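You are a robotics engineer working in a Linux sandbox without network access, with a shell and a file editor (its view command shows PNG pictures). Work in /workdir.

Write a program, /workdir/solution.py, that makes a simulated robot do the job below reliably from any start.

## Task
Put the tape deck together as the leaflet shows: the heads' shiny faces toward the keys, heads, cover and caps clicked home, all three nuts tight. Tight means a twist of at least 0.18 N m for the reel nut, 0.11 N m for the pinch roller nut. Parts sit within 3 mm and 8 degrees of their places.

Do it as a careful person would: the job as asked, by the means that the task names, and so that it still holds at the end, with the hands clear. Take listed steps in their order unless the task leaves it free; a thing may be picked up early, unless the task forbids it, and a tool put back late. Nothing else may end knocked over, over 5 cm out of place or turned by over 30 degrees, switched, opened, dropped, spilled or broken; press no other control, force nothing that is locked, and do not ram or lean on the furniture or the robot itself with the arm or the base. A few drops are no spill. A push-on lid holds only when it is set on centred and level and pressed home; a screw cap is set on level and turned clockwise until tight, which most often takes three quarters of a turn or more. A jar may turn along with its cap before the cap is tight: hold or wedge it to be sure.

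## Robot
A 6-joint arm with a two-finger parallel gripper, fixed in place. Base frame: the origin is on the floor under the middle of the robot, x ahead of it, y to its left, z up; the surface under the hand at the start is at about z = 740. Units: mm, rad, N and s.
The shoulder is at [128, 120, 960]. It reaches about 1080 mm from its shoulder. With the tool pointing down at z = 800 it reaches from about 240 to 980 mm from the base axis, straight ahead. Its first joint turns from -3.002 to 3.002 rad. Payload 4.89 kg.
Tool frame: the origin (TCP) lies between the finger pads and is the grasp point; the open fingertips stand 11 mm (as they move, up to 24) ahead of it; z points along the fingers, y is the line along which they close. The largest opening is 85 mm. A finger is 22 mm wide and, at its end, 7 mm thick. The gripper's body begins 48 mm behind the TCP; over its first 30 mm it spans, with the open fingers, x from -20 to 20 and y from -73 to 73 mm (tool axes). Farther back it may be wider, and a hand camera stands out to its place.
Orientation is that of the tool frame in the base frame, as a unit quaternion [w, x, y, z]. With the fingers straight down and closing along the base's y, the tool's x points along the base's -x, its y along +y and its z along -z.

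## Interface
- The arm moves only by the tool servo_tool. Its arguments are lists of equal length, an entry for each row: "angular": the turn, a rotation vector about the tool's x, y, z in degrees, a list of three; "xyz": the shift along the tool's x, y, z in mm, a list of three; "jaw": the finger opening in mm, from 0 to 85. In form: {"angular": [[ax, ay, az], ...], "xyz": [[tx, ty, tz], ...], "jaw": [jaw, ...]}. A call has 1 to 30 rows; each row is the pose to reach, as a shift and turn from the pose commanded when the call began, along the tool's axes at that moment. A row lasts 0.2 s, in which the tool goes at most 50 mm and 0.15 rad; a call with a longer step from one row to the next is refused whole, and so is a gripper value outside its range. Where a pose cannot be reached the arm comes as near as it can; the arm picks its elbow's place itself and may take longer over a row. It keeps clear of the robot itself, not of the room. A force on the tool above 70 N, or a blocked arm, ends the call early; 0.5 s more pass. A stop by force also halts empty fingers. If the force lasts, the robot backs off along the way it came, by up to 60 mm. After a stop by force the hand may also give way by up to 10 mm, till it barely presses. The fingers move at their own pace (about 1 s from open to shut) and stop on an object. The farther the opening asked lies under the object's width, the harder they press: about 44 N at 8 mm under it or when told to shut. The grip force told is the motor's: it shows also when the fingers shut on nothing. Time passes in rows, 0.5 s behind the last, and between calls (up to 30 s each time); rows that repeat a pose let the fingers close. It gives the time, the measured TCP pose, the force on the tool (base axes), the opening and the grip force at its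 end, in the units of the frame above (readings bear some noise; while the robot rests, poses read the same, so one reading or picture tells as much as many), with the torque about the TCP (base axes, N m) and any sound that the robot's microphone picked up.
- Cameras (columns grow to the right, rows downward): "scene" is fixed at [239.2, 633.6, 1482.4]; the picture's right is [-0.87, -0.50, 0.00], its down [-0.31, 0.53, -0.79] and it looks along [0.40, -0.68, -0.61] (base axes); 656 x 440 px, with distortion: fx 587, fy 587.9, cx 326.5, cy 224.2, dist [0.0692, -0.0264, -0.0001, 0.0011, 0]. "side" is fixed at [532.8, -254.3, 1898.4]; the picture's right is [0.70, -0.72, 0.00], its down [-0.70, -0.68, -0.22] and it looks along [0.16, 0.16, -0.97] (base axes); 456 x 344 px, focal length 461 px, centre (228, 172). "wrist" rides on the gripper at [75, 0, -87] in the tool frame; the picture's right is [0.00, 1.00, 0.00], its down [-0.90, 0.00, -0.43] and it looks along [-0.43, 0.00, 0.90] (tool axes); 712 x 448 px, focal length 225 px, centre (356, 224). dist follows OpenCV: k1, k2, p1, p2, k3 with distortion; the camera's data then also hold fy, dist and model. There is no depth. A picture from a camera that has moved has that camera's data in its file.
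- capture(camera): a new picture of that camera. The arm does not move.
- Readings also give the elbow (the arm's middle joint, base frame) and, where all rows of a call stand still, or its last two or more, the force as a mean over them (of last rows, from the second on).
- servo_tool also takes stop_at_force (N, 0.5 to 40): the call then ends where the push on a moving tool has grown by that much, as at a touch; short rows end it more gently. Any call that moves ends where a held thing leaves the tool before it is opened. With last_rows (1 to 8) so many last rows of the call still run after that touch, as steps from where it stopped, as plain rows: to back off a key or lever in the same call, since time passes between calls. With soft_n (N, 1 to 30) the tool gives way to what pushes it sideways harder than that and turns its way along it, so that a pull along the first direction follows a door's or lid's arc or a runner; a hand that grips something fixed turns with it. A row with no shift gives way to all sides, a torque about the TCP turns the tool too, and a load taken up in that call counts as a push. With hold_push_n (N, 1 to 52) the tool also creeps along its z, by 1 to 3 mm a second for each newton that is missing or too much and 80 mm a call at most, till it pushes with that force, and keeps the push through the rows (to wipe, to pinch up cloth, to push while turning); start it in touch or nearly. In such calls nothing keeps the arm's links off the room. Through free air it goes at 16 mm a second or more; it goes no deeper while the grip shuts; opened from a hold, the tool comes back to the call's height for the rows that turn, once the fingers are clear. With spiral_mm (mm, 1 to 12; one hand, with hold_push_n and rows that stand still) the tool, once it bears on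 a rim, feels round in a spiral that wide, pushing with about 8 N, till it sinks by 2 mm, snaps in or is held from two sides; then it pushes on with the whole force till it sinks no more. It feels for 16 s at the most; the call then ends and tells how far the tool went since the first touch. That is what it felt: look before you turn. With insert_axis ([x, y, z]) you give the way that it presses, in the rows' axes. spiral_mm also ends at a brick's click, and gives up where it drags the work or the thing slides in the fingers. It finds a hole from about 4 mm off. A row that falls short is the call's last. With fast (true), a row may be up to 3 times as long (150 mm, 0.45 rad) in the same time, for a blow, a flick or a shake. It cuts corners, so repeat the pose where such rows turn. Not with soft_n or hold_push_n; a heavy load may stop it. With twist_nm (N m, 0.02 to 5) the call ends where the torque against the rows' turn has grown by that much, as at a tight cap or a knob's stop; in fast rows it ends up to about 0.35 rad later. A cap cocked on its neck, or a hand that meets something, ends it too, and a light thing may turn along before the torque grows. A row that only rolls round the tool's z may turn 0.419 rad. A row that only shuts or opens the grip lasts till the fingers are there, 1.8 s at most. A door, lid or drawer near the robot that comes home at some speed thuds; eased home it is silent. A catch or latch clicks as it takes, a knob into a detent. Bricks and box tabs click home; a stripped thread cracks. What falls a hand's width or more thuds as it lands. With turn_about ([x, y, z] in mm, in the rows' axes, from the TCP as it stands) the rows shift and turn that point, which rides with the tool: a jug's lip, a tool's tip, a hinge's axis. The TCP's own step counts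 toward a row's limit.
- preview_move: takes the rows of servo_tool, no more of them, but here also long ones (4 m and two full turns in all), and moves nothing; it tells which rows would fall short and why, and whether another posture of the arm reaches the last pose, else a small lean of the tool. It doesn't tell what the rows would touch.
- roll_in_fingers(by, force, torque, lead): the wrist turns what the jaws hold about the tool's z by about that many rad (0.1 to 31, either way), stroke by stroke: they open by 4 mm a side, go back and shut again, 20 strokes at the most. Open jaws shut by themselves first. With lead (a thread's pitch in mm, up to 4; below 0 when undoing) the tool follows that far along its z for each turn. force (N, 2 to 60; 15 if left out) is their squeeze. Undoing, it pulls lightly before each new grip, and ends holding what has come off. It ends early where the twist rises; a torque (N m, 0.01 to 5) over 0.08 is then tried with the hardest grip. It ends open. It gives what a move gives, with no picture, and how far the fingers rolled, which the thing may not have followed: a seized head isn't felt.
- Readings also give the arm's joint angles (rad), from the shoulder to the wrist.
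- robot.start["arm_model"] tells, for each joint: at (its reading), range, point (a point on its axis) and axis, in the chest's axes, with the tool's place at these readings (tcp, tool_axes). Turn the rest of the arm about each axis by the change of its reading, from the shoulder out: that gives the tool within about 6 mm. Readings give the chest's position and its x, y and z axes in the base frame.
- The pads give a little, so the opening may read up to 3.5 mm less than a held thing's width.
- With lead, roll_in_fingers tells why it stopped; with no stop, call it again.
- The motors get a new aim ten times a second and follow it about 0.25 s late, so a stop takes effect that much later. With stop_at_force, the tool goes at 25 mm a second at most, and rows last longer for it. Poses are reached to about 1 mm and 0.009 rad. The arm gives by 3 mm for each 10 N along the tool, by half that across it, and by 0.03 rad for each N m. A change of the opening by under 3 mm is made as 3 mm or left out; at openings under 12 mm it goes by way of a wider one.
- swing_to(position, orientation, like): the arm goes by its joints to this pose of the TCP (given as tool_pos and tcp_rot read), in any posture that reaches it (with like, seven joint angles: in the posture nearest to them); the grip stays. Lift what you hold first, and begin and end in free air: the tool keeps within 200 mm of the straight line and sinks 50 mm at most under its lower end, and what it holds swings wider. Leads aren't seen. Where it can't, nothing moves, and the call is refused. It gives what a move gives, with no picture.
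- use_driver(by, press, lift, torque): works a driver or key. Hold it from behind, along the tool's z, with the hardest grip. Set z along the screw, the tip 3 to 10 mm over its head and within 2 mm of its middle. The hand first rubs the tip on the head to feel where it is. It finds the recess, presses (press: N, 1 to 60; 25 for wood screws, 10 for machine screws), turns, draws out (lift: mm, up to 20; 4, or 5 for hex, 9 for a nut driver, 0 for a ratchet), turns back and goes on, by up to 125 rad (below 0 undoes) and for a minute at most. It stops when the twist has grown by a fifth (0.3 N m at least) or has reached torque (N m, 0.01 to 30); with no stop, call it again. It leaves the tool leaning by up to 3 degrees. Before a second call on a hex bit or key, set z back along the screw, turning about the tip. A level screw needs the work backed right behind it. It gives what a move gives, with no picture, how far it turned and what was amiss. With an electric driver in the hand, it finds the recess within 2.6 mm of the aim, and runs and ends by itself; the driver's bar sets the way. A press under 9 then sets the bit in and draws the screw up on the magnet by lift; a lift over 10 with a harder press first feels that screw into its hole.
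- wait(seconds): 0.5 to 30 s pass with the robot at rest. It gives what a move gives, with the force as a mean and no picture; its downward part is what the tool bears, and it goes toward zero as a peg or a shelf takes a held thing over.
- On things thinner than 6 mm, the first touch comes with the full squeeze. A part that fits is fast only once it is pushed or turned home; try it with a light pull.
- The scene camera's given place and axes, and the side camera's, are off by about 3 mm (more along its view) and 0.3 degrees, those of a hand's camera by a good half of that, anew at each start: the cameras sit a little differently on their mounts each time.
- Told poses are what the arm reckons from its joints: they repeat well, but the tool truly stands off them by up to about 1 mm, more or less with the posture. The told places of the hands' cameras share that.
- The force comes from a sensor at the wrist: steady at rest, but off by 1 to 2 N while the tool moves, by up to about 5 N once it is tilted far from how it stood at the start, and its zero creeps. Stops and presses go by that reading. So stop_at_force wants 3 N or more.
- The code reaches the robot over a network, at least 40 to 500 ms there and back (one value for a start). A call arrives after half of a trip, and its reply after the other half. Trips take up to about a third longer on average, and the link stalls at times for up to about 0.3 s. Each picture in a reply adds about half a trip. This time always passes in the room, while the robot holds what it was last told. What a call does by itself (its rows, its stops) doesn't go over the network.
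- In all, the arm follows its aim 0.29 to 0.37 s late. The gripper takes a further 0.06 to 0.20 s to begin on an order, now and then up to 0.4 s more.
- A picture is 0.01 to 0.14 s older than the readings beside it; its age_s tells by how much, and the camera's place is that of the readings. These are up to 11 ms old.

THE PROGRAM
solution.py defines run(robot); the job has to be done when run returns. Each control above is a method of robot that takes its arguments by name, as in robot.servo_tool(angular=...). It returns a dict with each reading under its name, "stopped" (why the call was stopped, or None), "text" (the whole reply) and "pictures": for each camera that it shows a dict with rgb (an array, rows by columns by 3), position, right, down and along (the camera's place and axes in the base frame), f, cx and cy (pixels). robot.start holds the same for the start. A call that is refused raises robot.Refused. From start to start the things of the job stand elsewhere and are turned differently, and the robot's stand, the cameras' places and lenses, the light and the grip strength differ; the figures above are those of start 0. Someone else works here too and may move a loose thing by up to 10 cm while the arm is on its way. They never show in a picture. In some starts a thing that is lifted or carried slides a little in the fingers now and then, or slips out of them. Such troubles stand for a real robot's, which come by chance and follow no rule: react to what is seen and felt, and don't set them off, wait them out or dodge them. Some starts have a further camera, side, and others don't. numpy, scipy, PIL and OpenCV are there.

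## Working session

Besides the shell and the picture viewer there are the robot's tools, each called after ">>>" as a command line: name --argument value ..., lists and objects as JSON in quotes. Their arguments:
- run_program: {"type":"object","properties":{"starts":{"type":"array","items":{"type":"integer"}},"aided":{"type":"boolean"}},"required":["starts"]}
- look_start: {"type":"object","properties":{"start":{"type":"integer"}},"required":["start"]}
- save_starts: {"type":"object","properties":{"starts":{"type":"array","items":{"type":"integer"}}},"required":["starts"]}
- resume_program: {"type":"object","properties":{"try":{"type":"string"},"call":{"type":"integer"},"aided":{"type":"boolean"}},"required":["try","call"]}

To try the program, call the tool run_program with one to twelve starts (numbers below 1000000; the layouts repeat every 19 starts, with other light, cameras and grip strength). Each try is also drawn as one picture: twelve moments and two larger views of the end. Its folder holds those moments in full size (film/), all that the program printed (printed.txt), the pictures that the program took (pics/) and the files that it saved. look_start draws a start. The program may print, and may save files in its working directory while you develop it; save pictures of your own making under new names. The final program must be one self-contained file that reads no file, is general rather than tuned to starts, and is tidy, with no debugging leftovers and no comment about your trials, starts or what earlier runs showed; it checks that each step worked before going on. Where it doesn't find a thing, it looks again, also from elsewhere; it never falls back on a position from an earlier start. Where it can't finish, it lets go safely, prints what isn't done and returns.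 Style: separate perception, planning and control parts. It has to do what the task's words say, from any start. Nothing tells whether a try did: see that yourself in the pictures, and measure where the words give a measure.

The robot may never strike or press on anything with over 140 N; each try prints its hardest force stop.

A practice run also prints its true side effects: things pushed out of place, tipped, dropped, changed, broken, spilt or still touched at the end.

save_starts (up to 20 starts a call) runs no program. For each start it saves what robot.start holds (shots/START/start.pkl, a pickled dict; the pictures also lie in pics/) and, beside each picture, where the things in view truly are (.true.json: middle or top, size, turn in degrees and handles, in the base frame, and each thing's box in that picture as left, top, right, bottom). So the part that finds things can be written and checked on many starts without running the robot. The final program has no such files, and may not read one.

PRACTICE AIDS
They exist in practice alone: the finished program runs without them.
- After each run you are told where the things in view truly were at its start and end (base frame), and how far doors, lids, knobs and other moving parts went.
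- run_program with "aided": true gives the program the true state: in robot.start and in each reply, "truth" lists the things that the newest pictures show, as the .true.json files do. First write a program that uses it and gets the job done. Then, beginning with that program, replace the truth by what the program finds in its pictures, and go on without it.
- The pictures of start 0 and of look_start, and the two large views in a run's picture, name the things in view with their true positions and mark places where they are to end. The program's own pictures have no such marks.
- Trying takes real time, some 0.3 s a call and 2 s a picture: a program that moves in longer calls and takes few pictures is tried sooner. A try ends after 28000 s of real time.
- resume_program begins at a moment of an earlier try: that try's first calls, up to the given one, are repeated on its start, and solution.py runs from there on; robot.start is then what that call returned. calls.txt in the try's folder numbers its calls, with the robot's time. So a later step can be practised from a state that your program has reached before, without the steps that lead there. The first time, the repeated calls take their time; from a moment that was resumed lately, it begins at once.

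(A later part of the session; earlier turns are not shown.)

```bash
cd /workdir && cat src/c3_parts.py src/c4_bench.py
```

```text
def step_up(values, middle, width):
    return 1 / (1 + np.exp(np.clip((middle - values) / width, -30, 30)))


def colour_maps(picture, site):
    """For each colour, how far each pixel speaks for (1) or against (-1) a part of that colour."""
    stands_out = np.nan_to_num(picture.foreground_of(site), nan=0.6)
    logs = np.log(cv2.GaussianBlur(picture.rgb.astype(np.float32), (0, 0), 0.6) / site.white + 0.05)
    warm, yellow, bright = logs[..., 0] - logs[..., 1], logs[..., 1] - logs[..., 2], logs.mean(2)
    plain = step_up(-np.abs(warm), -0.28, 0.05) * step_up(-np.abs(yellow), -0.34, 0.06)
    grey = plain * step_up(bright, -1.25, 0.15)
    likeness = {BLACK: step_up(-bright, 0.6, 0.12) * np.maximum(plain, step_up(-bright, 1.9, 0.15)),
                GREY: grey, SHINY: grey,
                RED: step_up(warm, 0.45, 0.07),
                BLUE: step_up(-warm - yellow, 0.4, 0.08),
                BRASS: step_up(yellow - 0.7 * np.abs(warm), 0.35, 0.08)}
    return np.array([2 * likeness[colour] * stands_out - 1 for colour in sorted(likeness)], np.float32)


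def evidence(picture, site):
    """The picture's edge maps and colour maps in one stack."""
    if picture.evidence is None:
        picture.evidence = np.r_[picture.edge_maps - np.float32(0.2), colour_maps(picture, site)]
    return picture.evidence


def sample_evidence(picture, shape, rotations, centres):
    """The model's samples that the picture shows, for many poses: pose index, pixel, map and weight."""
    eyes = np.einsum("oji,oj->oi", rotations, picture.eye - centres)

    def turned(index, vectors):
        return np.einsum("pij,pj->pi", rotations[index], vectors)

    edge_pose, index = shape.edges_seen(eyes)
    edge_points = centres[edge_pose] + turned(edge_pose, shape.edges[index, :3])
    along = picture.project(edge_points + turned(edge_pose, shape.edges[index, 3:6])) - picture.project(edge_points)
    directions = np.round(np.arctan2(along[:, 1], along[:, 0]) * DIRECTIONS / np.pi) % DIRECTIONS
    lengths = np.linalg.norm(shape.edges[index, 3:6], axis=1)

    face_pose, index = shape.faces_seen(eyes)
    faces = shape.faces[index]
    face_points, normals = centres[face_pose] + turned(face_pose, faces[:, :3]), turned(face_pose, faces[:, 3:6])
    areas = faces[:, 6] * (normals * unit(picture.eye - face_points)).sum(1)
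    areas[np.isin(faces[:, 7], (SHINY, BRASS)) & (normals[:, 2] < 0.7)] *= 0.1   # metal mirrors the ground

    points = np.r_[edge_points, face_points]
    seen = picture.sees(points)
    return (np.r_[edge_pose, face_pose][seen], picture.project(points[seen]),
            np.r_[directions, DIRECTIONS - 1 + faces[:, 7]][seen].astype(int), np.r_[lengths, areas / 6][seen])


def support(pictures, site, shape, rotations, positions):
    """How well the pictures bear out the model at positions (turns, places, 3) near each other."""
    centres, scores = positions.mean(1), np.zeros(positions.shape[:2])
    for picture in pictures:
        maps = evidence(picture, site)
        strides = np.array([1, maps.shape[2]])
        owners, pixels, layers, weights = sample_evidence(picture, shape, rotations, centres)
        starts = np.round(pixels).astype(int) @ strides + layers * maps[0].size
        shifts = np.round(picture.project(positions) - picture.project(centres)[:, None]).astype(int) @ strides
        for place, column in enumerate(shifts.T):
            values = maps.take(starts + column[owners], mode="clip")
            scores[:, place] += np.bincount(owners, weights * values, len(centres))
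    return scores / len(pictures)


def resting_turns(kind, site, middle):
    """Orientations in which the part can lie there, and for each whether it leans on a step."""
    level = []
    for up in kind.rests:
        span = 360 if abs(up[2]) < 1 else max(kind.period, 1)
        level += [turn(Z, yaw) @ aligning(up, Z) for yaw in np.arange(0, span, min(20, 300 / kind.radius))]
    leaning = []
    for downhill in (*site.deck[:3, :2].T, *-site.deck[:3, :2].T):
        heights = site.height(middle + np.linspace(-1, 1, 9)[:, None] * (kind.radius + 2) * downhill)
        if (np.diff(heights) < 0).any():
            for angle in (14, 27, 40) if kind.radius < 25 else (5, 10, 20):
                leaning += [turn(np.cross(Z, downhill), angle) @ frame for frame in level]
    return np.array(level + leaning)[:, :3, :3], np.arange(len(level) + len(leaning)) >= len(level)


def settled(kind, site, rotations, places):
    """Positions (turns, places, 3) at which the part, so turned, touches the ground."""
    points = np.einsum("oij,pj->opi", rotations, kind.points)
    lowest = np.argsort(points[..., 2], 1)[:, :len(kind.points) // 2:max(1, len(kind.points) // 100)]
    points = np.take_along_axis(points, lowest[..., None], 1)
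    positions = np.tile(places, (len(rotations), 1, 1))
    for i, place in enumerate(places):
        positions[:, i, 2] = (site.height(points + place) - points[..., 2]).max(1)
    return positions


@dataclass(eq=False)
class Part:
    """A part at a pose, and how well the pictures bear it out."""
    kind: Kind
    frame: np.ndarray
    score: float = 0.0    # for weighing sightings against each other
    edges: float = 0.0    # the share of its edges that were found
    colour: float = 0.0   # from -1 to 1
    leans: bool = False   # on a step or on another thing

    @property
    def position(self):
        return self.frame[:3, 3]

    @property
    def solids(self):
        return [solid.at(self.frame) for solid in self.kind.rough.solids]

    @property
    def is_sure(self):
        return self.edges > 0.28 and self.edges + 0.4 * self.colour > 0.33


def votes(pictures, site, shape, frame):
    """Summed evidence and weight of the model's edge samples, then of its face samples, per picture."""
    sums = np.zeros(4)
    for picture in pictures:
        _, pixels, layers, weights = sample_evidence(picture, shape, frame[None, :3, :3], frame[None, :3, 3])
        columns, rows = np.round(pixels).astype(int).T
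        values, is_face = weights * evidence(picture, site)[layers, rows, columns], layers >= DIRECTIONS
        sums += [values[~is_face].sum(), weights[~is_face].sum(), values[is_face].sum(), weights[is_face].sum()]
    return sums / len(pictures)


def judged(pictures, site, kind, frame, leans=False):
    _, edge_length, colour, area = votes(pictures, site, kind.shape, frame)
    edges = edge_fit(pictures, kind.shape, frame)
    score = colour + 1.5 * edge_length * (edges - 0.2)
    if kind.telltale is not None:
        score += votes(pictures, site, kind.telltale, frame) @ [4, -1.1, 6, 3.6]
    return Part(kind, frame, score * (0.94 if leans else 1), edges, colour / (area + 1e-6), leans)


def refitted(pictures, site, kind, frame, leans=False):
    """The part with its pose moved onto the edges near it; unless it leans, it keeps its tilt and height."""
    stiffness = (1, 1, 3, 300, 300, 100) if leans else (1, 1, 1e5, 1e7, 1e7, 100)
    frame = fitted(pictures, kind.shape, frame, (4, 3, 2, 2, 1.5), stiffness)
    return judged(pictures, site, kind, frame, leans)


def best_of(parts):
    return max(parts, key=lambda part: part.score, default=None)


def locate(pictures, site, kind, middle, radius=6.0):
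    """The best pose for a part of this kind that lies within `radius` of `middle`."""
    if kind.holder is not None and np.linalg.norm((moved(inverse(site.deck), middle) - kind.holder[:3, 3])[:2]) < 25:
        kept = refitted(pictures, site, kind, site.deck @ kind.holder)
        if kept.edges > 0.47:
            return kept
    rotations, leans = resting_turns(kind, site, middle)
    positions = settled(kind, site, rotations, middle + offsets_around(radius, 2.0 if kind.radius < 35 else 3.0))
    scores = support(pictures, site, kind.rough, rotations, positions)
    places, scores = scores.argmax(1), scores.max(1)
    parts = []
    for group in (np.nonzero(~leans)[0], np.nonzero(leans)[0]):
        for i in group[np.argsort(-scores[group])[:6]]:
            if scores[i] >= min(0.6 * scores.max(), scores.max()):
                parts.append(refitted(pictures, site, kind, pose(positions[i, places[i]], rotations[i]), leans[i]))
    return best_of(parts)


def right_way_round(pictures, site, part, expected=None):
    """The best of the poses that look much like the part's; in doubt, the one that was expected."""
    parts = [part]
    for twin in part.kind.twins:
        frame = part.frame @ twin
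        if not part.leans:
            frame = placed(frame, settled(part.kind, site, frame[None, :3, :3], frame[None, :3, 3])[0, 0])
        parts.append(refitted(pictures, site, part.kind, frame, part.leans))
    if expected is not None:
        for other in parts:
            other.score *= 1.1 if angle_between(other.frame[:3, 2], expected[:3, 2]) < 50 else 1
    return best_of(parts)


def densest(cells, radius):
    """The middle of the disc that covers the most cells, and those cells."""
    few = cells[::1 + len(cells) // 500]
    middle = few[(np.linalg.norm(few[:, None, :2] - few[:, :2], axis=2) < radius).sum(1).argmax()]
    for _ in range(3):
        inside = cells[np.linalg.norm(cells[:, :2] - middle[:2], axis=1) < radius + 3]
        middle = inside.mean(0)
    return middle, inside


def may_be(pictures, site, kind, cells):
    """Whether a patch is large enough for the kind and shows enough of its colour."""
    shares = [(sample(evidence(picture, site)[DIRECTIONS - 1 + kind.colour], picture.project(cells)[None]) > -0.3).mean()
              for picture in pictures]
    return len(cells) * SPOT_CELL ** 2 > 0.45 * kind.smallest_footprint and max(shares) > 0.12


def recognise(pictures, site, spot, kinds):
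    """The parts, of the kinds listed, that make up a spot."""
    reach = spot.radius + 6
    cells = [patch.cells for patch in find_spots(pictures, site, spot.middle, spot.radius + 30)
             if np.linalg.norm(patch.cells[:, :2] - spot.middle[:2], axis=1).min() < reach]
    cells, kinds, found = np.concatenate(cells or [spot.cells]), list(kinds), []
    while len(cells) * SPOT_CELL ** 2 > SMALLEST_SPOT:
        trials = []
        for kind in sorted(set(kinds), key=KINDS.index):
            middle, inside = densest(cells, kind.radius)
            if may_be(pictures, site, kind, inside):
                trials.append(locate(pictures, site, kind, middle))
        best = best_of([part for part in trials if part.is_sure and not any(overlap(part, other) for other in found)])
        if best is None:
            middle, _ = densest(cells, 12)
            cells = cells[np.linalg.norm(cells[:, :2] - middle[:2], axis=1) > (25 if len(cells) < 300 else np.inf)]
            continue
        found.append(right_way_round(pictures, site, best))
        kinds.remove(best.kind)
        cells = cells[~covered(cells, found[-1], 7)]
    return found


def covered(points, part, margin):
    """Which points lie within `margin` of the part's outline as seen from above."""
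    outline = cv2.convexHull(moved(part.frame, part.kind.points)[:, :2].astype(np.float32))
    return np.array([cv2.pointPolygonTest(outline, (float(x), float(y)), True) > -margin for x, y, _ in points])


def overlap(part, other):
    points = moved(part.frame, part.kind.points)
    return min(solid.distance(np.r_[points, [part.position]]).min() for solid in other.solids) < -3


def in_fingers(picture, site, kind, tool, expected):
    """The held part as the picture shows it. It may have slid, mostly downward, and swung about the closing line."""
    across = tool[:3, 1]
    level = unit(cross(across, Z))
    axes = pose(rotation=np.array([level, across, cross(level, across)]).T)
    swings, slides = np.arange(-30, 31, 5), grid(np.arange(-4, 4.1, 1.0), np.arange(-9, 6.1, 1.0)).reshape(-1, 3)
    pivot = placed(tool, moved(tool, [0, 0, 20]))
    frames = np.array([pivot @ turn(Y, swing) @ inverse(pivot) @ expected for swing in swings])
    positions = frames[:, None, :3, 3] + slides[:, :2] @ axes[:3, [0, 2]].T
    scores = support([picture], site, kind.shape, frames[:, :3, :3], positions)
    scores -= 0.01 * scores.max() * (np.abs(swings[:, None]) / 4 + np.abs(slides[:, :2]) @ [3, 1])
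    swing, slide = np.unravel_index(scores.argmax(), scores.shape)
    parts = []
    for frame in (expected, placed(frames[swing], positions[swing, slide])):
        frame = fitted([picture], kind.shape, frame, (4, 3, 2, 2, 1.5), (25, 5, 2, 1e6, 1e4, 1e6), axes, True)
        parts.append(judged([picture], site, kind, frame))
    return parts[int(parts[1].edges > parts[0].edges + 0.08)]


def deck_in_view(picture, site):
    """The deck's pose as one picture shows it, which takes in the arm's error in this very posture."""
    return fitted([picture], DECK, site.deck, (3, 2, 1.5, 1.5), (30, 30, 1e6, 1e12, 1e12, 1e6), is_anchored=True)


def on_seat(pictures, site, seat):
    """The seat's part, at whatever height on its post or in its holes the pictures show it.

    The deck is too motley a background for a colour to count against a part.
    """
    parts = []
    for rise in np.arange(0, seat.travel + 2, 2.0):
        frame = fitted(pictures, seat.kind.shape, raised(site.deck @ seat.frame, rise), (2.5, 2, 1.5),
                       (60, 60, 1, 1e7, 1e7, 1e4), is_anchored=True)
        parts.append(judged(pictures, site, seat.kind, frame))
    best = max(parts, key=lambda part: part.edges + 0.2 * part.colour)
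    if len(pictures) > 1:
        cocked = refitted(pictures, site, seat.kind, best.frame, leans=True)
        best = cocked if cocked.edges > best.edges + 0.08 else best
    best.colour = max(best.colour, 0)
    return best


class Bench:
    """What is known to lie where."""

    def __init__(self, site):
        self.site = site
        self.loose = []     # parts that are still to be mounted
        self.mounted = {}   # for each seat, the part on it
        self.clutter = []   # spots that hold something else, or have not been looked at closely
        self.failed_grips = []   # tool poses at which taking a part went wrong

    def parts(self, *without):
        return [part for part in (*self.loose, *self.mounted.values()) if part not in without]

    def space(self, *without):
        things = self.parts(*without) + self.clutter
        return Space(self.site.solids + [solid for thing in things for solid in thing.solids], TABLE_HEIGHT)

    def of_kind(self, kind):
        return [part for part in self.loose if part.kind is kind]

    def wanted(self, kind):
        """How many parts of a kind are still to be mounted."""
        return kind.count - sum(seat.kind is kind for seat in self.mounted)

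    def missing(self):
        return [kind for kind in KINDS if len(self.of_kind(kind)) < self.wanted(kind)]

    def add(self, part):
        """Take in a sighting, unless better ones already fill its place or make up the number."""
        rivals = [other for other in self.loose if overlap(part, other) or overlap(other, part)]
        if any(rival.score > part.score for rival in rivals):
            return
        self.loose = [other for other in self.loose if other not in rivals] + [part]
        for surplus in sorted(self.of_kind(part.kind), key=lambda other: -other.score)[self.wanted(part.kind):]:
            self.loose.remove(surplus)

    def forget(self, part):
        self.loose = [other for other in self.loose if other is not part]
```

```bash
cd /workdir && cat src/d1_space.py src/d2_moves.py
```

```text
# =====================================================================================
# Planning
# =====================================================================================

SHOULDER = np.array([60.0, 0, 960])   # where the arm's first two axes cross
UPPER_ARM, FOREARM, WRIST_SIDE, WRIST_LINK, TOOL_LENGTH = 425.0, 392.0, 134.0, 100.0, 242.0
ROLL_LIMIT = 170.0
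STEEPEST = 60.0                       # the tool's largest lean


class Posture:
    """How the arm stands, elbow up, with the tool at a position and pointing one way."""

    def __init__(self, position, direction):
        self.wrist = position - TOOL_LENGTH * direction
        offset = self.wrist - SHOULDER
        radius = math.hypot(*offset[:2])
        swing = math.atan2(offset[1], offset[0]) - math.asin(min(1, WRIST_SIDE / radius))
        self.sideways = np.array([-math.sin(swing), math.cos(swing), 0])
        self.link = unit(cross(direction, self.sideways))
        self.unrolled = pose(position, np.array([-self.link, cross(self.link, direction), direction]).T)
        self.forearm_end = self.wrist - WRIST_LINK * self.link - WRIST_SIDE * self.sideways
        self.span = np.linalg.norm(self.forearm_end - SHOULDER)
        self.spare = min((self.span - 190) / 6, UPPER_ARM + FOREARM - 6 - self.span, (radius - 260) / 6)

    def roll(self, tool):
        return heading(self.unrolled[:3, :3].T @ tool[:3, 0])

    def balls(self):
        """Centres and radii of balls that cover the wrist and the forearm."""
        outward = unit(self.forearm_end - SHOULDER)
        along = (UPPER_ARM ** 2 - FOREARM ** 2 + self.span ** 2) / (2 * self.span)
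        elbow = SHOULDER + along * outward + math.sqrt(UPPER_ARM ** 2 - along ** 2) * cross(outward, self.sideways)
        centres = [self.wrist + 55 * self.unrolled[:3, 2], self.wrist, self.wrist - WRIST_LINK * self.link]
        centres += [self.forearm_end + share * (elbow - self.forearm_end) for share in (0, 0.2, 0.4, 0.6)]
        return np.array(centres), np.array([55, 70, 70, 70, 60, 60, 60])


def posture_of(tool):
    return Posture(tool[:3, 3], tool[:3, 2])


def roll_of(tool):
    return posture_of(tool).roll(tool)


def lean_of(tool):
    return angle_between(tool[:3, 2], -Z)


def reachable(tool, spare=0.0):
    posture = posture_of(tool)
    return posture.spare > spare and abs(posture.roll(tool)) < ROLL_LIMIT - spare / 2 and lean_of(tool) < STEEPEST + 6


def within_reach(tool):
    """The pose, shifted level toward the middle of the arm's range where it lies near a limit."""
    outward = unit((posture_of(tool).wrist - SHOULDER) * [1, 1, 0])
    shifted = [pose(step * outward) @ tool for size in range(0, 200, 10) for step in (size, -size)]
    return next((other for other in shifted if posture_of(other).spare > 3), tool)


def twist_between(a, b):
    return cv2.Rodrigues(a[:3, :3].T @ b[:3, :3])[0].ravel()


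def stretch(start, end, step=45.0, step_angle=7.5):
    """Tool poses from `start` (left out) to `end` on a straight line, within the wrist's range."""
    twist, rolls = twist_between(start, end), (roll_of(start), roll_of(end))
    is_plain = np.linalg.norm(twist) < 0.3 and abs(rolls[1] - rolls[0]) < 180

    def at(share):
        position = start[:3, 3] + share * (end[:3, 3] - start[:3, 3])
        if is_plain:
            return placed(start @ small_motion([0, 0, 0, *share * twist]), position)
        direction = unit(start[:3, 2] + share * (end[:3, 2] - start[:3, 2]))
        return Posture(position, direction).unrolled @ turn(Z, rolls[0] + share * (rolls[1] - rolls[0]))

    count = max(1, math.ceil(np.linalg.norm(end[:3, 3] - start[:3, 3]) / step))
    while True:
        poses = [at(i / count) for i in range(count + 1)]
        largest = math.degrees(max(np.linalg.norm(twist_between(a, b)) for a, b in zip(poses, poses[1:])))
        if largest <= step_angle:
            return poses[1:]
        count = math.ceil(count * largest / step_angle)


@lru_cache(None)
def hand_points(opening):
    """Points on the hand, and how far each should stay from things: the more, the farther back."""
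    hand = hand_shape(opening)
    points = [hand.edges[:, :3], CAMERA_HOUSING.surface(6)[0], CAMERA_HOUSING.corners]
    for solid in hand.solids:
        spots, normals = solid.surface(8)
        points += [spots[hand.outside(spots + normals)], solid.corners[:8]]
    points = np.concatenate(points)
    return points, 0.6 + 0.04 * (finger_length(opening) - points[:, 2])


class Space:
    """A set of solids above the table, for telling how near something comes to them."""

    def __init__(self, solids, floor):
        self.solids, self.floor = list(solids), floor
        self.lows = np.array([solid.corners.min(0) for solid in self.solids])
        self.highs = np.array([solid.corners.max(0) for solid in self.solids])

    def gap(self, points, margins=0.0, enough=25.0):
        """The least distance, less the points' margins; only values below `enough` are exact."""
        margins, columns = np.broadcast_to(margins, len(points)), points.T.copy()
        gap, reach = min(enough, (columns[2] - margins).min() - self.floor), enough + margins.max()
        lows, highs = self.lows - reach, self.highs + reach
        for i in np.nonzero(((lows < columns.max(1)) & (highs > columns.min(1))).all(1))[0]:
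            near = np.nonzero(((columns > lows[i, :, None]) & (columns < highs[i, :, None])).all(0))[0]
            if len(near):
                gap = min(gap, (self.solids[i].distance(points[near]) - margins[near]).min())
        return gap

    def hand_gap(self, tool, opening, load=None, enough=25.0):
        """The gap left by the arm, the hand and the points `load` that it carries (tool frame)."""
        if not reachable(tool):
            return -np.inf
        points, margins = hand_points(round(min(max(opening, 0), WIDEST)))
        gaps = [self.gap(moved(tool, points), margins, enough), self.gap(*posture_of(tool).balls(), enough)]
        if load is not None:
            gaps.append(self.gap(moved(tool, load), 0, enough))
        return min(gaps)

    def route(self, start, end, opening, load=None, margin=14.0):
        """Corner poses of the lowest clear way: up, across and down. None if there is none."""
        def is_clear(a, b, needed):
            return all(self.hand_gap(tool, opening, load, needed + 1) > needed for tool in stretch(a, b, 15))

        if self.hand_gap(end, opening, load) < -1.5:
            return None
        if is_clear(start, end, margin):
            return [end]
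        lowest = min(start[2, 3], end[2, 3])
        leaving = max(-15, min(-1.5, self.hand_gap(start, opening, load) - 1))
        for height in np.arange(lowest + 20, self.floor + 420, 20):
            first, second = [within_reach(raised(tool, max(0, height - tool[2, 3]))) for tool in (start, end)]
            if is_clear(first, second, margin) and is_clear(start, first, leaving) and is_clear(second, end, -1.5):
                return [first, second, end]
        return None

    def low_way(self, start, end, opening, load):
        """The corners of a level way toward `end` as far as it is clear, so that what slips won't fall far."""
        ways = []
        for lift in (0, 12, 24, 36):
            first = raised(start, lift)
            poses = stretch(first, placed(end, [*end[:2, 3], first[2, 3]]), 15)
            clear = list(takewhile(lambda tool: self.hand_gap(tool, opening, load, 13) > 12, poses))[:-1]
            if clear and first[2, 3] < end[2, 3] + 25:
                ways.append((np.linalg.norm(clear[-1][:3, 3] - first[:3, 3]) - 2 * lift, [first, clear[-1]]))
        return max(ways + [(30, [])], key=lambda way: way[0])[1]


def hand_at(eye, yaw, pitch=0.0):
    """The tool pose that brings the hand camera to `eye`."""
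    tool = tool_down(yaw, pitch)
    return placed(tool, eye - tool[:3, :3] @ HAND_CAMERA)


def overhead_view(space, target, yaw, height):
    """A pose from which `target` lies in the middle of the view ahead of the fingers."""
    for pitch in (-6, 8, 20, 32):
        eye = target + moved(turn(Z, yaw), [-height * math.tan(math.radians(pitch + 4)), 0, height])
        tool = hand_at(eye, yaw, pitch)
        if reachable(tool, 3) and space.hand_gap(tool, WIDEST) > 20:
            return tool
    return None


def deck_views(space, deck):
    """Views of the deck from four sides and two heights."""
    ahead = heading(deck[:3, 3] - SHOULDER) - 12
    views = [overhead_view(space, moved(deck, [0, -35, 60]), ahead + yaw, height)
             for yaw, height in ((-130, 230), (-45, 170), (45, 230), (130, 170))]
    return [view for view in views if view is not None]


def table_views(space, deck, height=290.0, yaw=0.0):
    """Views that between them show all of the table round the deck, most of it twice or more."""
    views = []
    for row, y in enumerate((100, -90, -280)):
        for x in np.array([-430, -150, 150, 430]) * (-1) ** row:
            views.append(overhead_view(space, moved(deck, [x, y, 0]), heading(deck[:3, 1]) + yaw, height))
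    return [view for view in views if view is not None]


def views_round(space, middle):
    """Views that show the ground round a place from four sides."""
    ahead = heading(middle - SHOULDER)
    views = [overhead_view(space, middle + moved(turn(Z, ahead + angle), [80, 0, 0]), ahead + yaw, 240)
             for angle, yaw in ((45, 30), (135, 30), (225, -30), (315, -30))]
    return [view for view in views if view is not None]


def close_views(space, site, target, radius, tool):
    """Three near views of a place, from the left, from above and from the right."""
    ring = target + offsets_around(radius, radius)
    plans = []
    for height in np.arange(max(140, 2.8 * radius), 300, 30):
        for yaw in heading(site.deck[:3, 0]) + np.arange(0, 360, 30):
            for pitch in (0, 18, 32):
                eyes = [target + height * moved(turn(Z, yaw), [-math.tan(math.radians(pitch + ahead)), side, 1])
                        for ahead, side in ((18, 0.6), (-8, 0), (18, -0.6))]
                hidden = np.mean([site.case.hides(ring, eye) for eye in eyes])
                cost = height / 40 + pitch / 15 + abs(wrapped(yaw - heading(-tool[:3, 0]))) / 100 + 15 * hidden
                plans.append((cost, eyes, yaw, pitch))
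    for _, eyes, yaw, pitch in sorted(plans, key=lambda plan: plan[0]):
        views = [hand_at(eye, yaw, pitch) for eye in eyes]
        if all(reachable(view, 3) and space.hand_gap(view, WIDEST) > 18 for view in views):
            is_nearer = np.linalg.norm(views[0] - tool) < np.linalg.norm(views[-1] - tool)
            return views if is_nearer else views[::-1]
    return []


APPROACH = 32.0           # the straight way along the fingers, to a part and away from it
SNUG, ROOMY = 6.0, 13.0   # how much wider than a part the fingers open
LEAST_CONTACT = 4.0
LEEWAY = 3.5              # how far above the ground a part may be let go
REGRIP_COST = 3.0         # on the scale on which a plain, roomy grip costs about 2


class Grips:
    """All the ways to hold a kind of part, as tool poses in the part's frame."""

    def __init__(self, kind):
        self.kind = kind
        rows = [row for pinch in kind.pinches for sign in (1, -1) for angle in range(0, 360, 5)
                for row in self.at_angle(pinch, sign * pinch.across, angle)]
        self.holds, self.widths, self.costs = [np.array(column) for column in zip(*rows)]
        self.slants = np.degrees(np.arccos(np.clip(-self.holds[:, 2, 2], -1, 1)))
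        self.is_axial = (self.slants < 1) & (np.abs(self.holds[:, :2, 3]).max(1) < 0.01)

    @staticmethod
    def at_angle(pinch, across, angle):
        """Pose, width and cost of the grips with one direction of the fingers: the less contact, the dearer."""
        forward = moved(turn(across, angle), -pinch.along)
        rotation = np.stack([np.cross(across, forward), across, forward], 1)
        sideways, _, ahead = pinch.along @ rotation
        line, tip = spaced(-pinch.length / 2, pinch.length / 2, 0.25), finger_length(pinch.width)
        for side in (0, -3, 3):
            for depth in np.arange(-6, 7, 1.0):
                contact = ((np.abs(line * sideways - side) < 9) & (line * ahead < depth - 2 * abs(sideways))).sum() / 4
                if contact >= LEAST_CONTACT:
                    yield (pose(pinch.middle + rotation @ [side, 0, depth - tip], rotation), pinch.width,
                           14 / min(contact, 12) + 0.15 * abs(side) + pinch.cost)

    @lru_cache(None)
    def stances(self, up):
        """When `up` points up: each grip's cost by the hand's lean, and how high the hand stays over the part's foot."""
        upward = np.array(up) @ self.holds[:, :3, :3]
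        lean, sideways = np.degrees(np.arccos(np.clip(-upward[:, 2], -1, 1))), np.degrees(np.arcsin(upward[:, 1] / 1.01))
        room = self.holds[:, :3, 3] @ up - (self.kind.rough.corners @ up).min()
        usable = lean <= STEEPEST
        for width in np.unique(self.widths):
            corners = np.r_[hand_shape(round(width + SNUG)).corners, CAMERA_HOUSING.corners]
            which = usable & (self.widths == width)
            room[which] += (upward[which] @ corners.T).min(1)
        return np.where(usable, (lean / 28) ** 2 + (sideways / 20) ** 2, np.inf), room

    def likeness(self, frame, tools):
        """For each grip on a part at `frame`, how many of the tool poses it resembles."""
        count = np.zeros(len(self.holds))
        for tool in tools:
            hold = inverse(frame) @ tool
            count += ((np.linalg.norm(self.holds[:, :3, 3] - hold[:3, 3], axis=1) < 20)
                      & ((self.holds[:, :3, :3] * hold[:3, :3]).sum((1, 2)) > 2.7))
        return count

    @lru_cache(None)
    def fits_round(self, index):
        """Whether the open hand stays clear of the part itself."""
        points = moved(self.holds[index], hand_points(round(self.widths[index] + SNUG))[0])
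        return min(solid.distance(points).min() for solid in self.kind.rough.solids) > 1


grips_of = lru_cache(None)(Grips)


def working_gap(space, tool, width, enough=6.0):
    """The least room that the hand has while it takes or leaves a part at this pose."""
    gap = enough
    for spot, opening in ((tool, width + SNUG), (tool, width), (tool @ shift(z=-APPROACH), width + SNUG),
                          (raised(tool, 25), width)):
        gap = min(gap, space.hand_gap(spot, opening, enough=enough))
        if gap < -2:
            break
    return gap


def widest_opening(space, tool, width):
    """How far the fingers can open round a part here, to allow for an error in its place."""
    for opening in np.arange(width + ROOMY, width + SNUG, -2.0):
        if min(space.hand_gap(tool @ shift(z=-back), opening, enough=2) for back in (0, APPROACH / 2)) > 0.5:
            return opening
    return width + SNUG


class Station:
    """A pose of a part at which the hand is to take it or leave it; it may be let go up to `leeway` higher."""

    def __init__(self, space, kind, frame, seat=None, surcharge=0.0, leeway=0.0):
        self.space, self.grips, self.frame, self.seat = space, grips_of(kind), frame, seat
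        costs, room = self.grips.stances(tuple(np.round(frame[2, :3], 3)))
        self.drops = np.clip(1.6 - room, 0, leeway)
        self.estimates = np.where(room + self.drops > 0.6, costs + surcharge + 0.7 * self.drops, np.inf)
        if seat is not None and seat.twist:
            self.estimates[~self.grips.is_axial] = np.inf
        elif seat is not None:
            self.estimates += np.maximum(self.grips.slants - 42, 0) ** 2 / 40
        self.known = {}

    def gap(self, index):
        tool, width = raised(self.frame @ self.grips.holds[index], self.drops[index]), self.grips.widths[index]
        if not reachable(tool, 8):
            return -np.inf
        if self.seat is not None and self.seat.clicks:
            tool = raised(tool, 2 - self.drops[index])   # the last bit can be pressed from above
        return working_gap(self.space, tool, width)

    def cost(self, index):
        if index not in self.known:
            gap, width = self.gap(index), self.grips.widths[index]
            self.known[index] = self.estimates[index] + 4 * math.exp(-gap / 1.6) if gap > 0 else np.inf
            if gap > 0 and self.seat is None:
                opening = widest_opening(self.space, self.frame @ self.grips.holds[index], width)
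                self.known[index] += 0.15 * (width + ROOMY - opening)
        return self.known[index]


@dataclass(eq=False)
class Move:
    """One pick and place: to a seat, or to a free place on the way there."""
    start: Station
    end: Station
    hold: np.ndarray   # the tool's pose in the part's frame
    width: float
    cost: float


def cheapest(stations, index, limit):
    """The station where a grip costs least, and that cost, if it is below `limit`."""
    best = None
    for station in sorted(stations, key=lambda station: station.estimates[index]):
        if station.estimates[index] + 0.5 >= limit:
            break
        if station.cost(index) < limit:
            best, limit = station, station.cost(index)
    return best, limit


def best_move(starts, ends, slack=0.3, most_trials=1500, limit=np.inf):
    """The cheapest move from one of the starts to one of the ends, give or take `slack`, below `limit`."""
    if not ends:
        return None
    grips = starts[0].grips
    at_start, at_end = [np.min([station.estimates for station in stations], 0) for stations in (starts, ends)]
    bounds, best, limit = grips.costs + at_start + at_end, None, min(limit, 1e3)
    for index in np.argsort(bounds)[:most_trials]:
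        if bounds[index] >= limit:
            break
        start, taking = cheapest(starts, index, limit - grips.costs[index] - at_end[index])
        if start is not None and grips.fits_round(index):
            end, leaving = cheapest(ends, index, limit - grips.costs[index] - taking)
            if end is not None:
                best = Move(start, end, grips.holds[index], grips.widths[index], grips.costs[index] + taking + leaving)
                limit = best.cost - slack
    return best


def look_alikes(kind, frame):
    """The poses that leave a part just as it is; for a round one, the first has its y axis level."""
    if not kind.period:
        frame = frame @ turn(Z, heading(frame[2, :2]) if abs(frame[2, 2]) < 0.999 else 0)
    return [frame @ turn(Z, angle) for angle in np.arange(0, 360, kind.period or 15)]


def free_places(bench, part, count=2):
    """Level places with room all round, within easy reach and not far from the part."""
    site, kind = bench.site, part.kind
    points = site.grounded(moved(site.deck, grid(np.arange(-480, 441, 20), np.arange(-330, 181, 20)).reshape(-1, 3)))
    ring = offsets_around(kind.radius + 18, (kind.radius + 18) / 3)
    is_level = (site.height(points[:, None] + ring) == points[:, 2:]).all(1) & (points[:, 2] <= MAT_HEIGHT + 0.1)
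    is_inside = WORK_AREA.at(site.deck).local(points)[:, 1] > kind.radius + 35 - WORK_AREA.half[1]
    points = points[is_level & is_inside]
    solids = [solid for solid in bench.space(part).solids if solid is not site.mat]
    room = np.min([solid.distance(points + 10 * Z) + (40 if solid in site.strips else 0) for solid in solids], 0)
    stretch_out = np.linalg.norm(points[:, :2] - SHOULDER[:2], axis=1)
    scores = (np.minimum(room - kind.radius, 100) - 0.06 * np.linalg.norm(points - part.position, axis=1)
              - 0.4 * np.maximum(np.abs(stretch_out - 540) - 110, 0))
    scores[room < kind.radius + 12] = -np.inf
    places = []
    while len(places) < count and np.isfinite(scores).any():
        places.append(points[scores.argmax()])
        scores[np.linalg.norm(points - places[-1], axis=1) < 150] = -np.inf
    return places


def stages(bench, part, ups=None):
    """Poses in which the part can be set down safely, or with one of `ups` pointing up."""
    frames = []
    for place in free_places(bench, part):
        for up in ups or part.kind.stands:
            height = -(part.kind.rough.corners @ up).min()
            frames += [pose(place + height * Z) @ turn(Z, yaw) @ aligning(up, Z) for yaw in range(0, 360, 30)]
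    return frames


def releases(space, kind, frame, surcharge=0.0):
    """Where a part can be let go so as to settle in a pose: a squat round one also rights itself from a tilt."""
    stations = [Station(space, kind, frame, surcharge=surcharge, leeway=LEEWAY)]
    if kind.twins and not kind.period:
        for sign in (1, -1):
            tilted = frame @ turn(Y, sign * (25 if frame[2, 2] > 0.9 else 10))
            dip = moved(frame, kind.points)[:, 2].min() - moved(tilted, kind.points)[:, 2].min()
            stations.append(Station(space, kind, raised(tilted, dip), surcharge=surcharge + 2, leeway=LEEWAY))
    return stations


def lies_true(part):
    """Whether its tilt is known well enough to take it straight to its seat."""
    return not part.leans and (part.kind.period > 0 or part.frame[2, 2] > 0.99)


def plan_move(bench, part, seat=None):
    """The next move toward the seat, by way of regrips where they pay; without a seat, out of the way."""
    space, kind = bench.space(part), part.kind
    starts = [Station(space, kind, frame, surcharge=3 * grips_of(kind).likeness(frame, bench.failed_grips))
              for frame in look_alikes(kind, part.frame)]
    if seat is None:
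        return best_move(starts, [end for frame in stages(bench, part) for end in releases(space, kind, frame)])
    ends = [Station(space, kind, frame, seat, leeway=2 * seat.clicks)
            for frame in look_alikes(kind, bench.site.deck @ seat.frame)]
    best = best_move(starts, ends) if lies_true(part) else None
    least = min(np.min(end.estimates + end.grips.costs) for end in ends) + (7 if kind.period == 360 else 2)
    waiting = None
    while ends and (best is None or best.cost > least + REGRIP_COST + 2):
        waiting = [Station(space, kind, frame) for frame in stages(bench, part)] if waiting is None else waiting
        onward = [(stage, best_move([stage], ends, slack=1.0, most_trials=60)) for stage in waiting]
        least = min((step.cost + REGRIP_COST for _, step in onward if step), default=np.inf)
        onward = [(stage, step if step and step.cost < least + 3 else None) for stage, step in onward]
        ends = [end for stage, step in onward if step
                for end in releases(space, kind, stage.frame, step.cost + REGRIP_COST)]
        waiting = [stage for stage, step in onward if step is None]
        best = best_move(starts, ends, limit=best.cost if best else np.inf) or best
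        least += 2
    return best


def plan_clearing(bench, part):
    """A neighbour that keeps the hand from a part, with the move that takes it away; or None."""
    others = sorted(bench.parts(part), key=lambda other: np.linalg.norm(other.position - part.position))
    near = [other for other in others if other in bench.loose
            and np.linalg.norm(other.position - part.position) < other.kind.radius + 110]
    for count, other in enumerate(near, 1):
        space = bench.space(part, *near[:count])
        starts = [Station(space, part.kind, frame) for frame in look_alikes(part.kind, part.frame)]
        if best_move(starts, starts[:1] + [Station(space, part.kind, frame) for frame in stages(bench, part)], 9):
            move = plan_move(bench, other)
            if move is not None:
                return other, move
    return None


def plan_resting(bench, part, hold, width):
    """The best pose in which to let go of a part that is already in the hand."""
    space = bench.space(part)
    as_it_hangs = -hold[:3, 2]
    for ups, drops in ((part.kind.stands, (0, 3)), (part.kind.rests, (0, 3, 6)), ([as_it_hangs], (0, 3, 6, 10))):
        frames = sorted(stages(bench, part, ups), key=lambda frame: round(lean_of(frame @ hold) / 5))
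        for drop in drops:
            for frame in frames:
                if reachable(frame @ hold, 8) and working_gap(space, raised(frame @ hold, drop), width) > 0:
                    return raised(frame, drop)
    return None


def plan_strokes(space, kind, frame):
    """For a nut whose seat is at `frame`: the tool's pose where a stroke begins, and how far it may turn."""
    width = kind.pinches[0].width
    tool = placed(tool_down(), moved(frame, [0, 0, finger_length(width) - 2]))
    tools = [posture_of(tool).unrolled @ turn(Z, roll) for roll in range(-160, 161, 5)]
    is_clear = [space.hand_gap(tool, width + 11, enough=2) > 1.5 for tool in tools]
    spans = [5 * min(len(list(takewhile(bool, is_clear[i:]))) - 1, 32) for i in range(len(tools))]
    best = max(range(len(tools)), key=lambda i: spans[i] - 0.01 * abs(5 * i + spans[i] / 2 - 160))
    if spans[best] < 20:
        raise Trouble(f"there is no room to turn the {kind.name}")
    return tools[best], spans[best]


def most_urgent(bench, seats):
    """Of a step's open seats, the one to work on: a hand that leans with a head should do so over empty seats."""
    def rank(seat):
        parts = bench.of_kind(seat.kind)
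        if seat.kind.period != 360 or not parts:
            return 0
        up = parts[0].frame[2, :3]
        return -100 if abs(up[0]) < 0.7 else np.sign(up[0]) * (seat.frame[0, 3] - HEAD_PLATE.frame[0, 3])

    return min(seats, key=rank)
```

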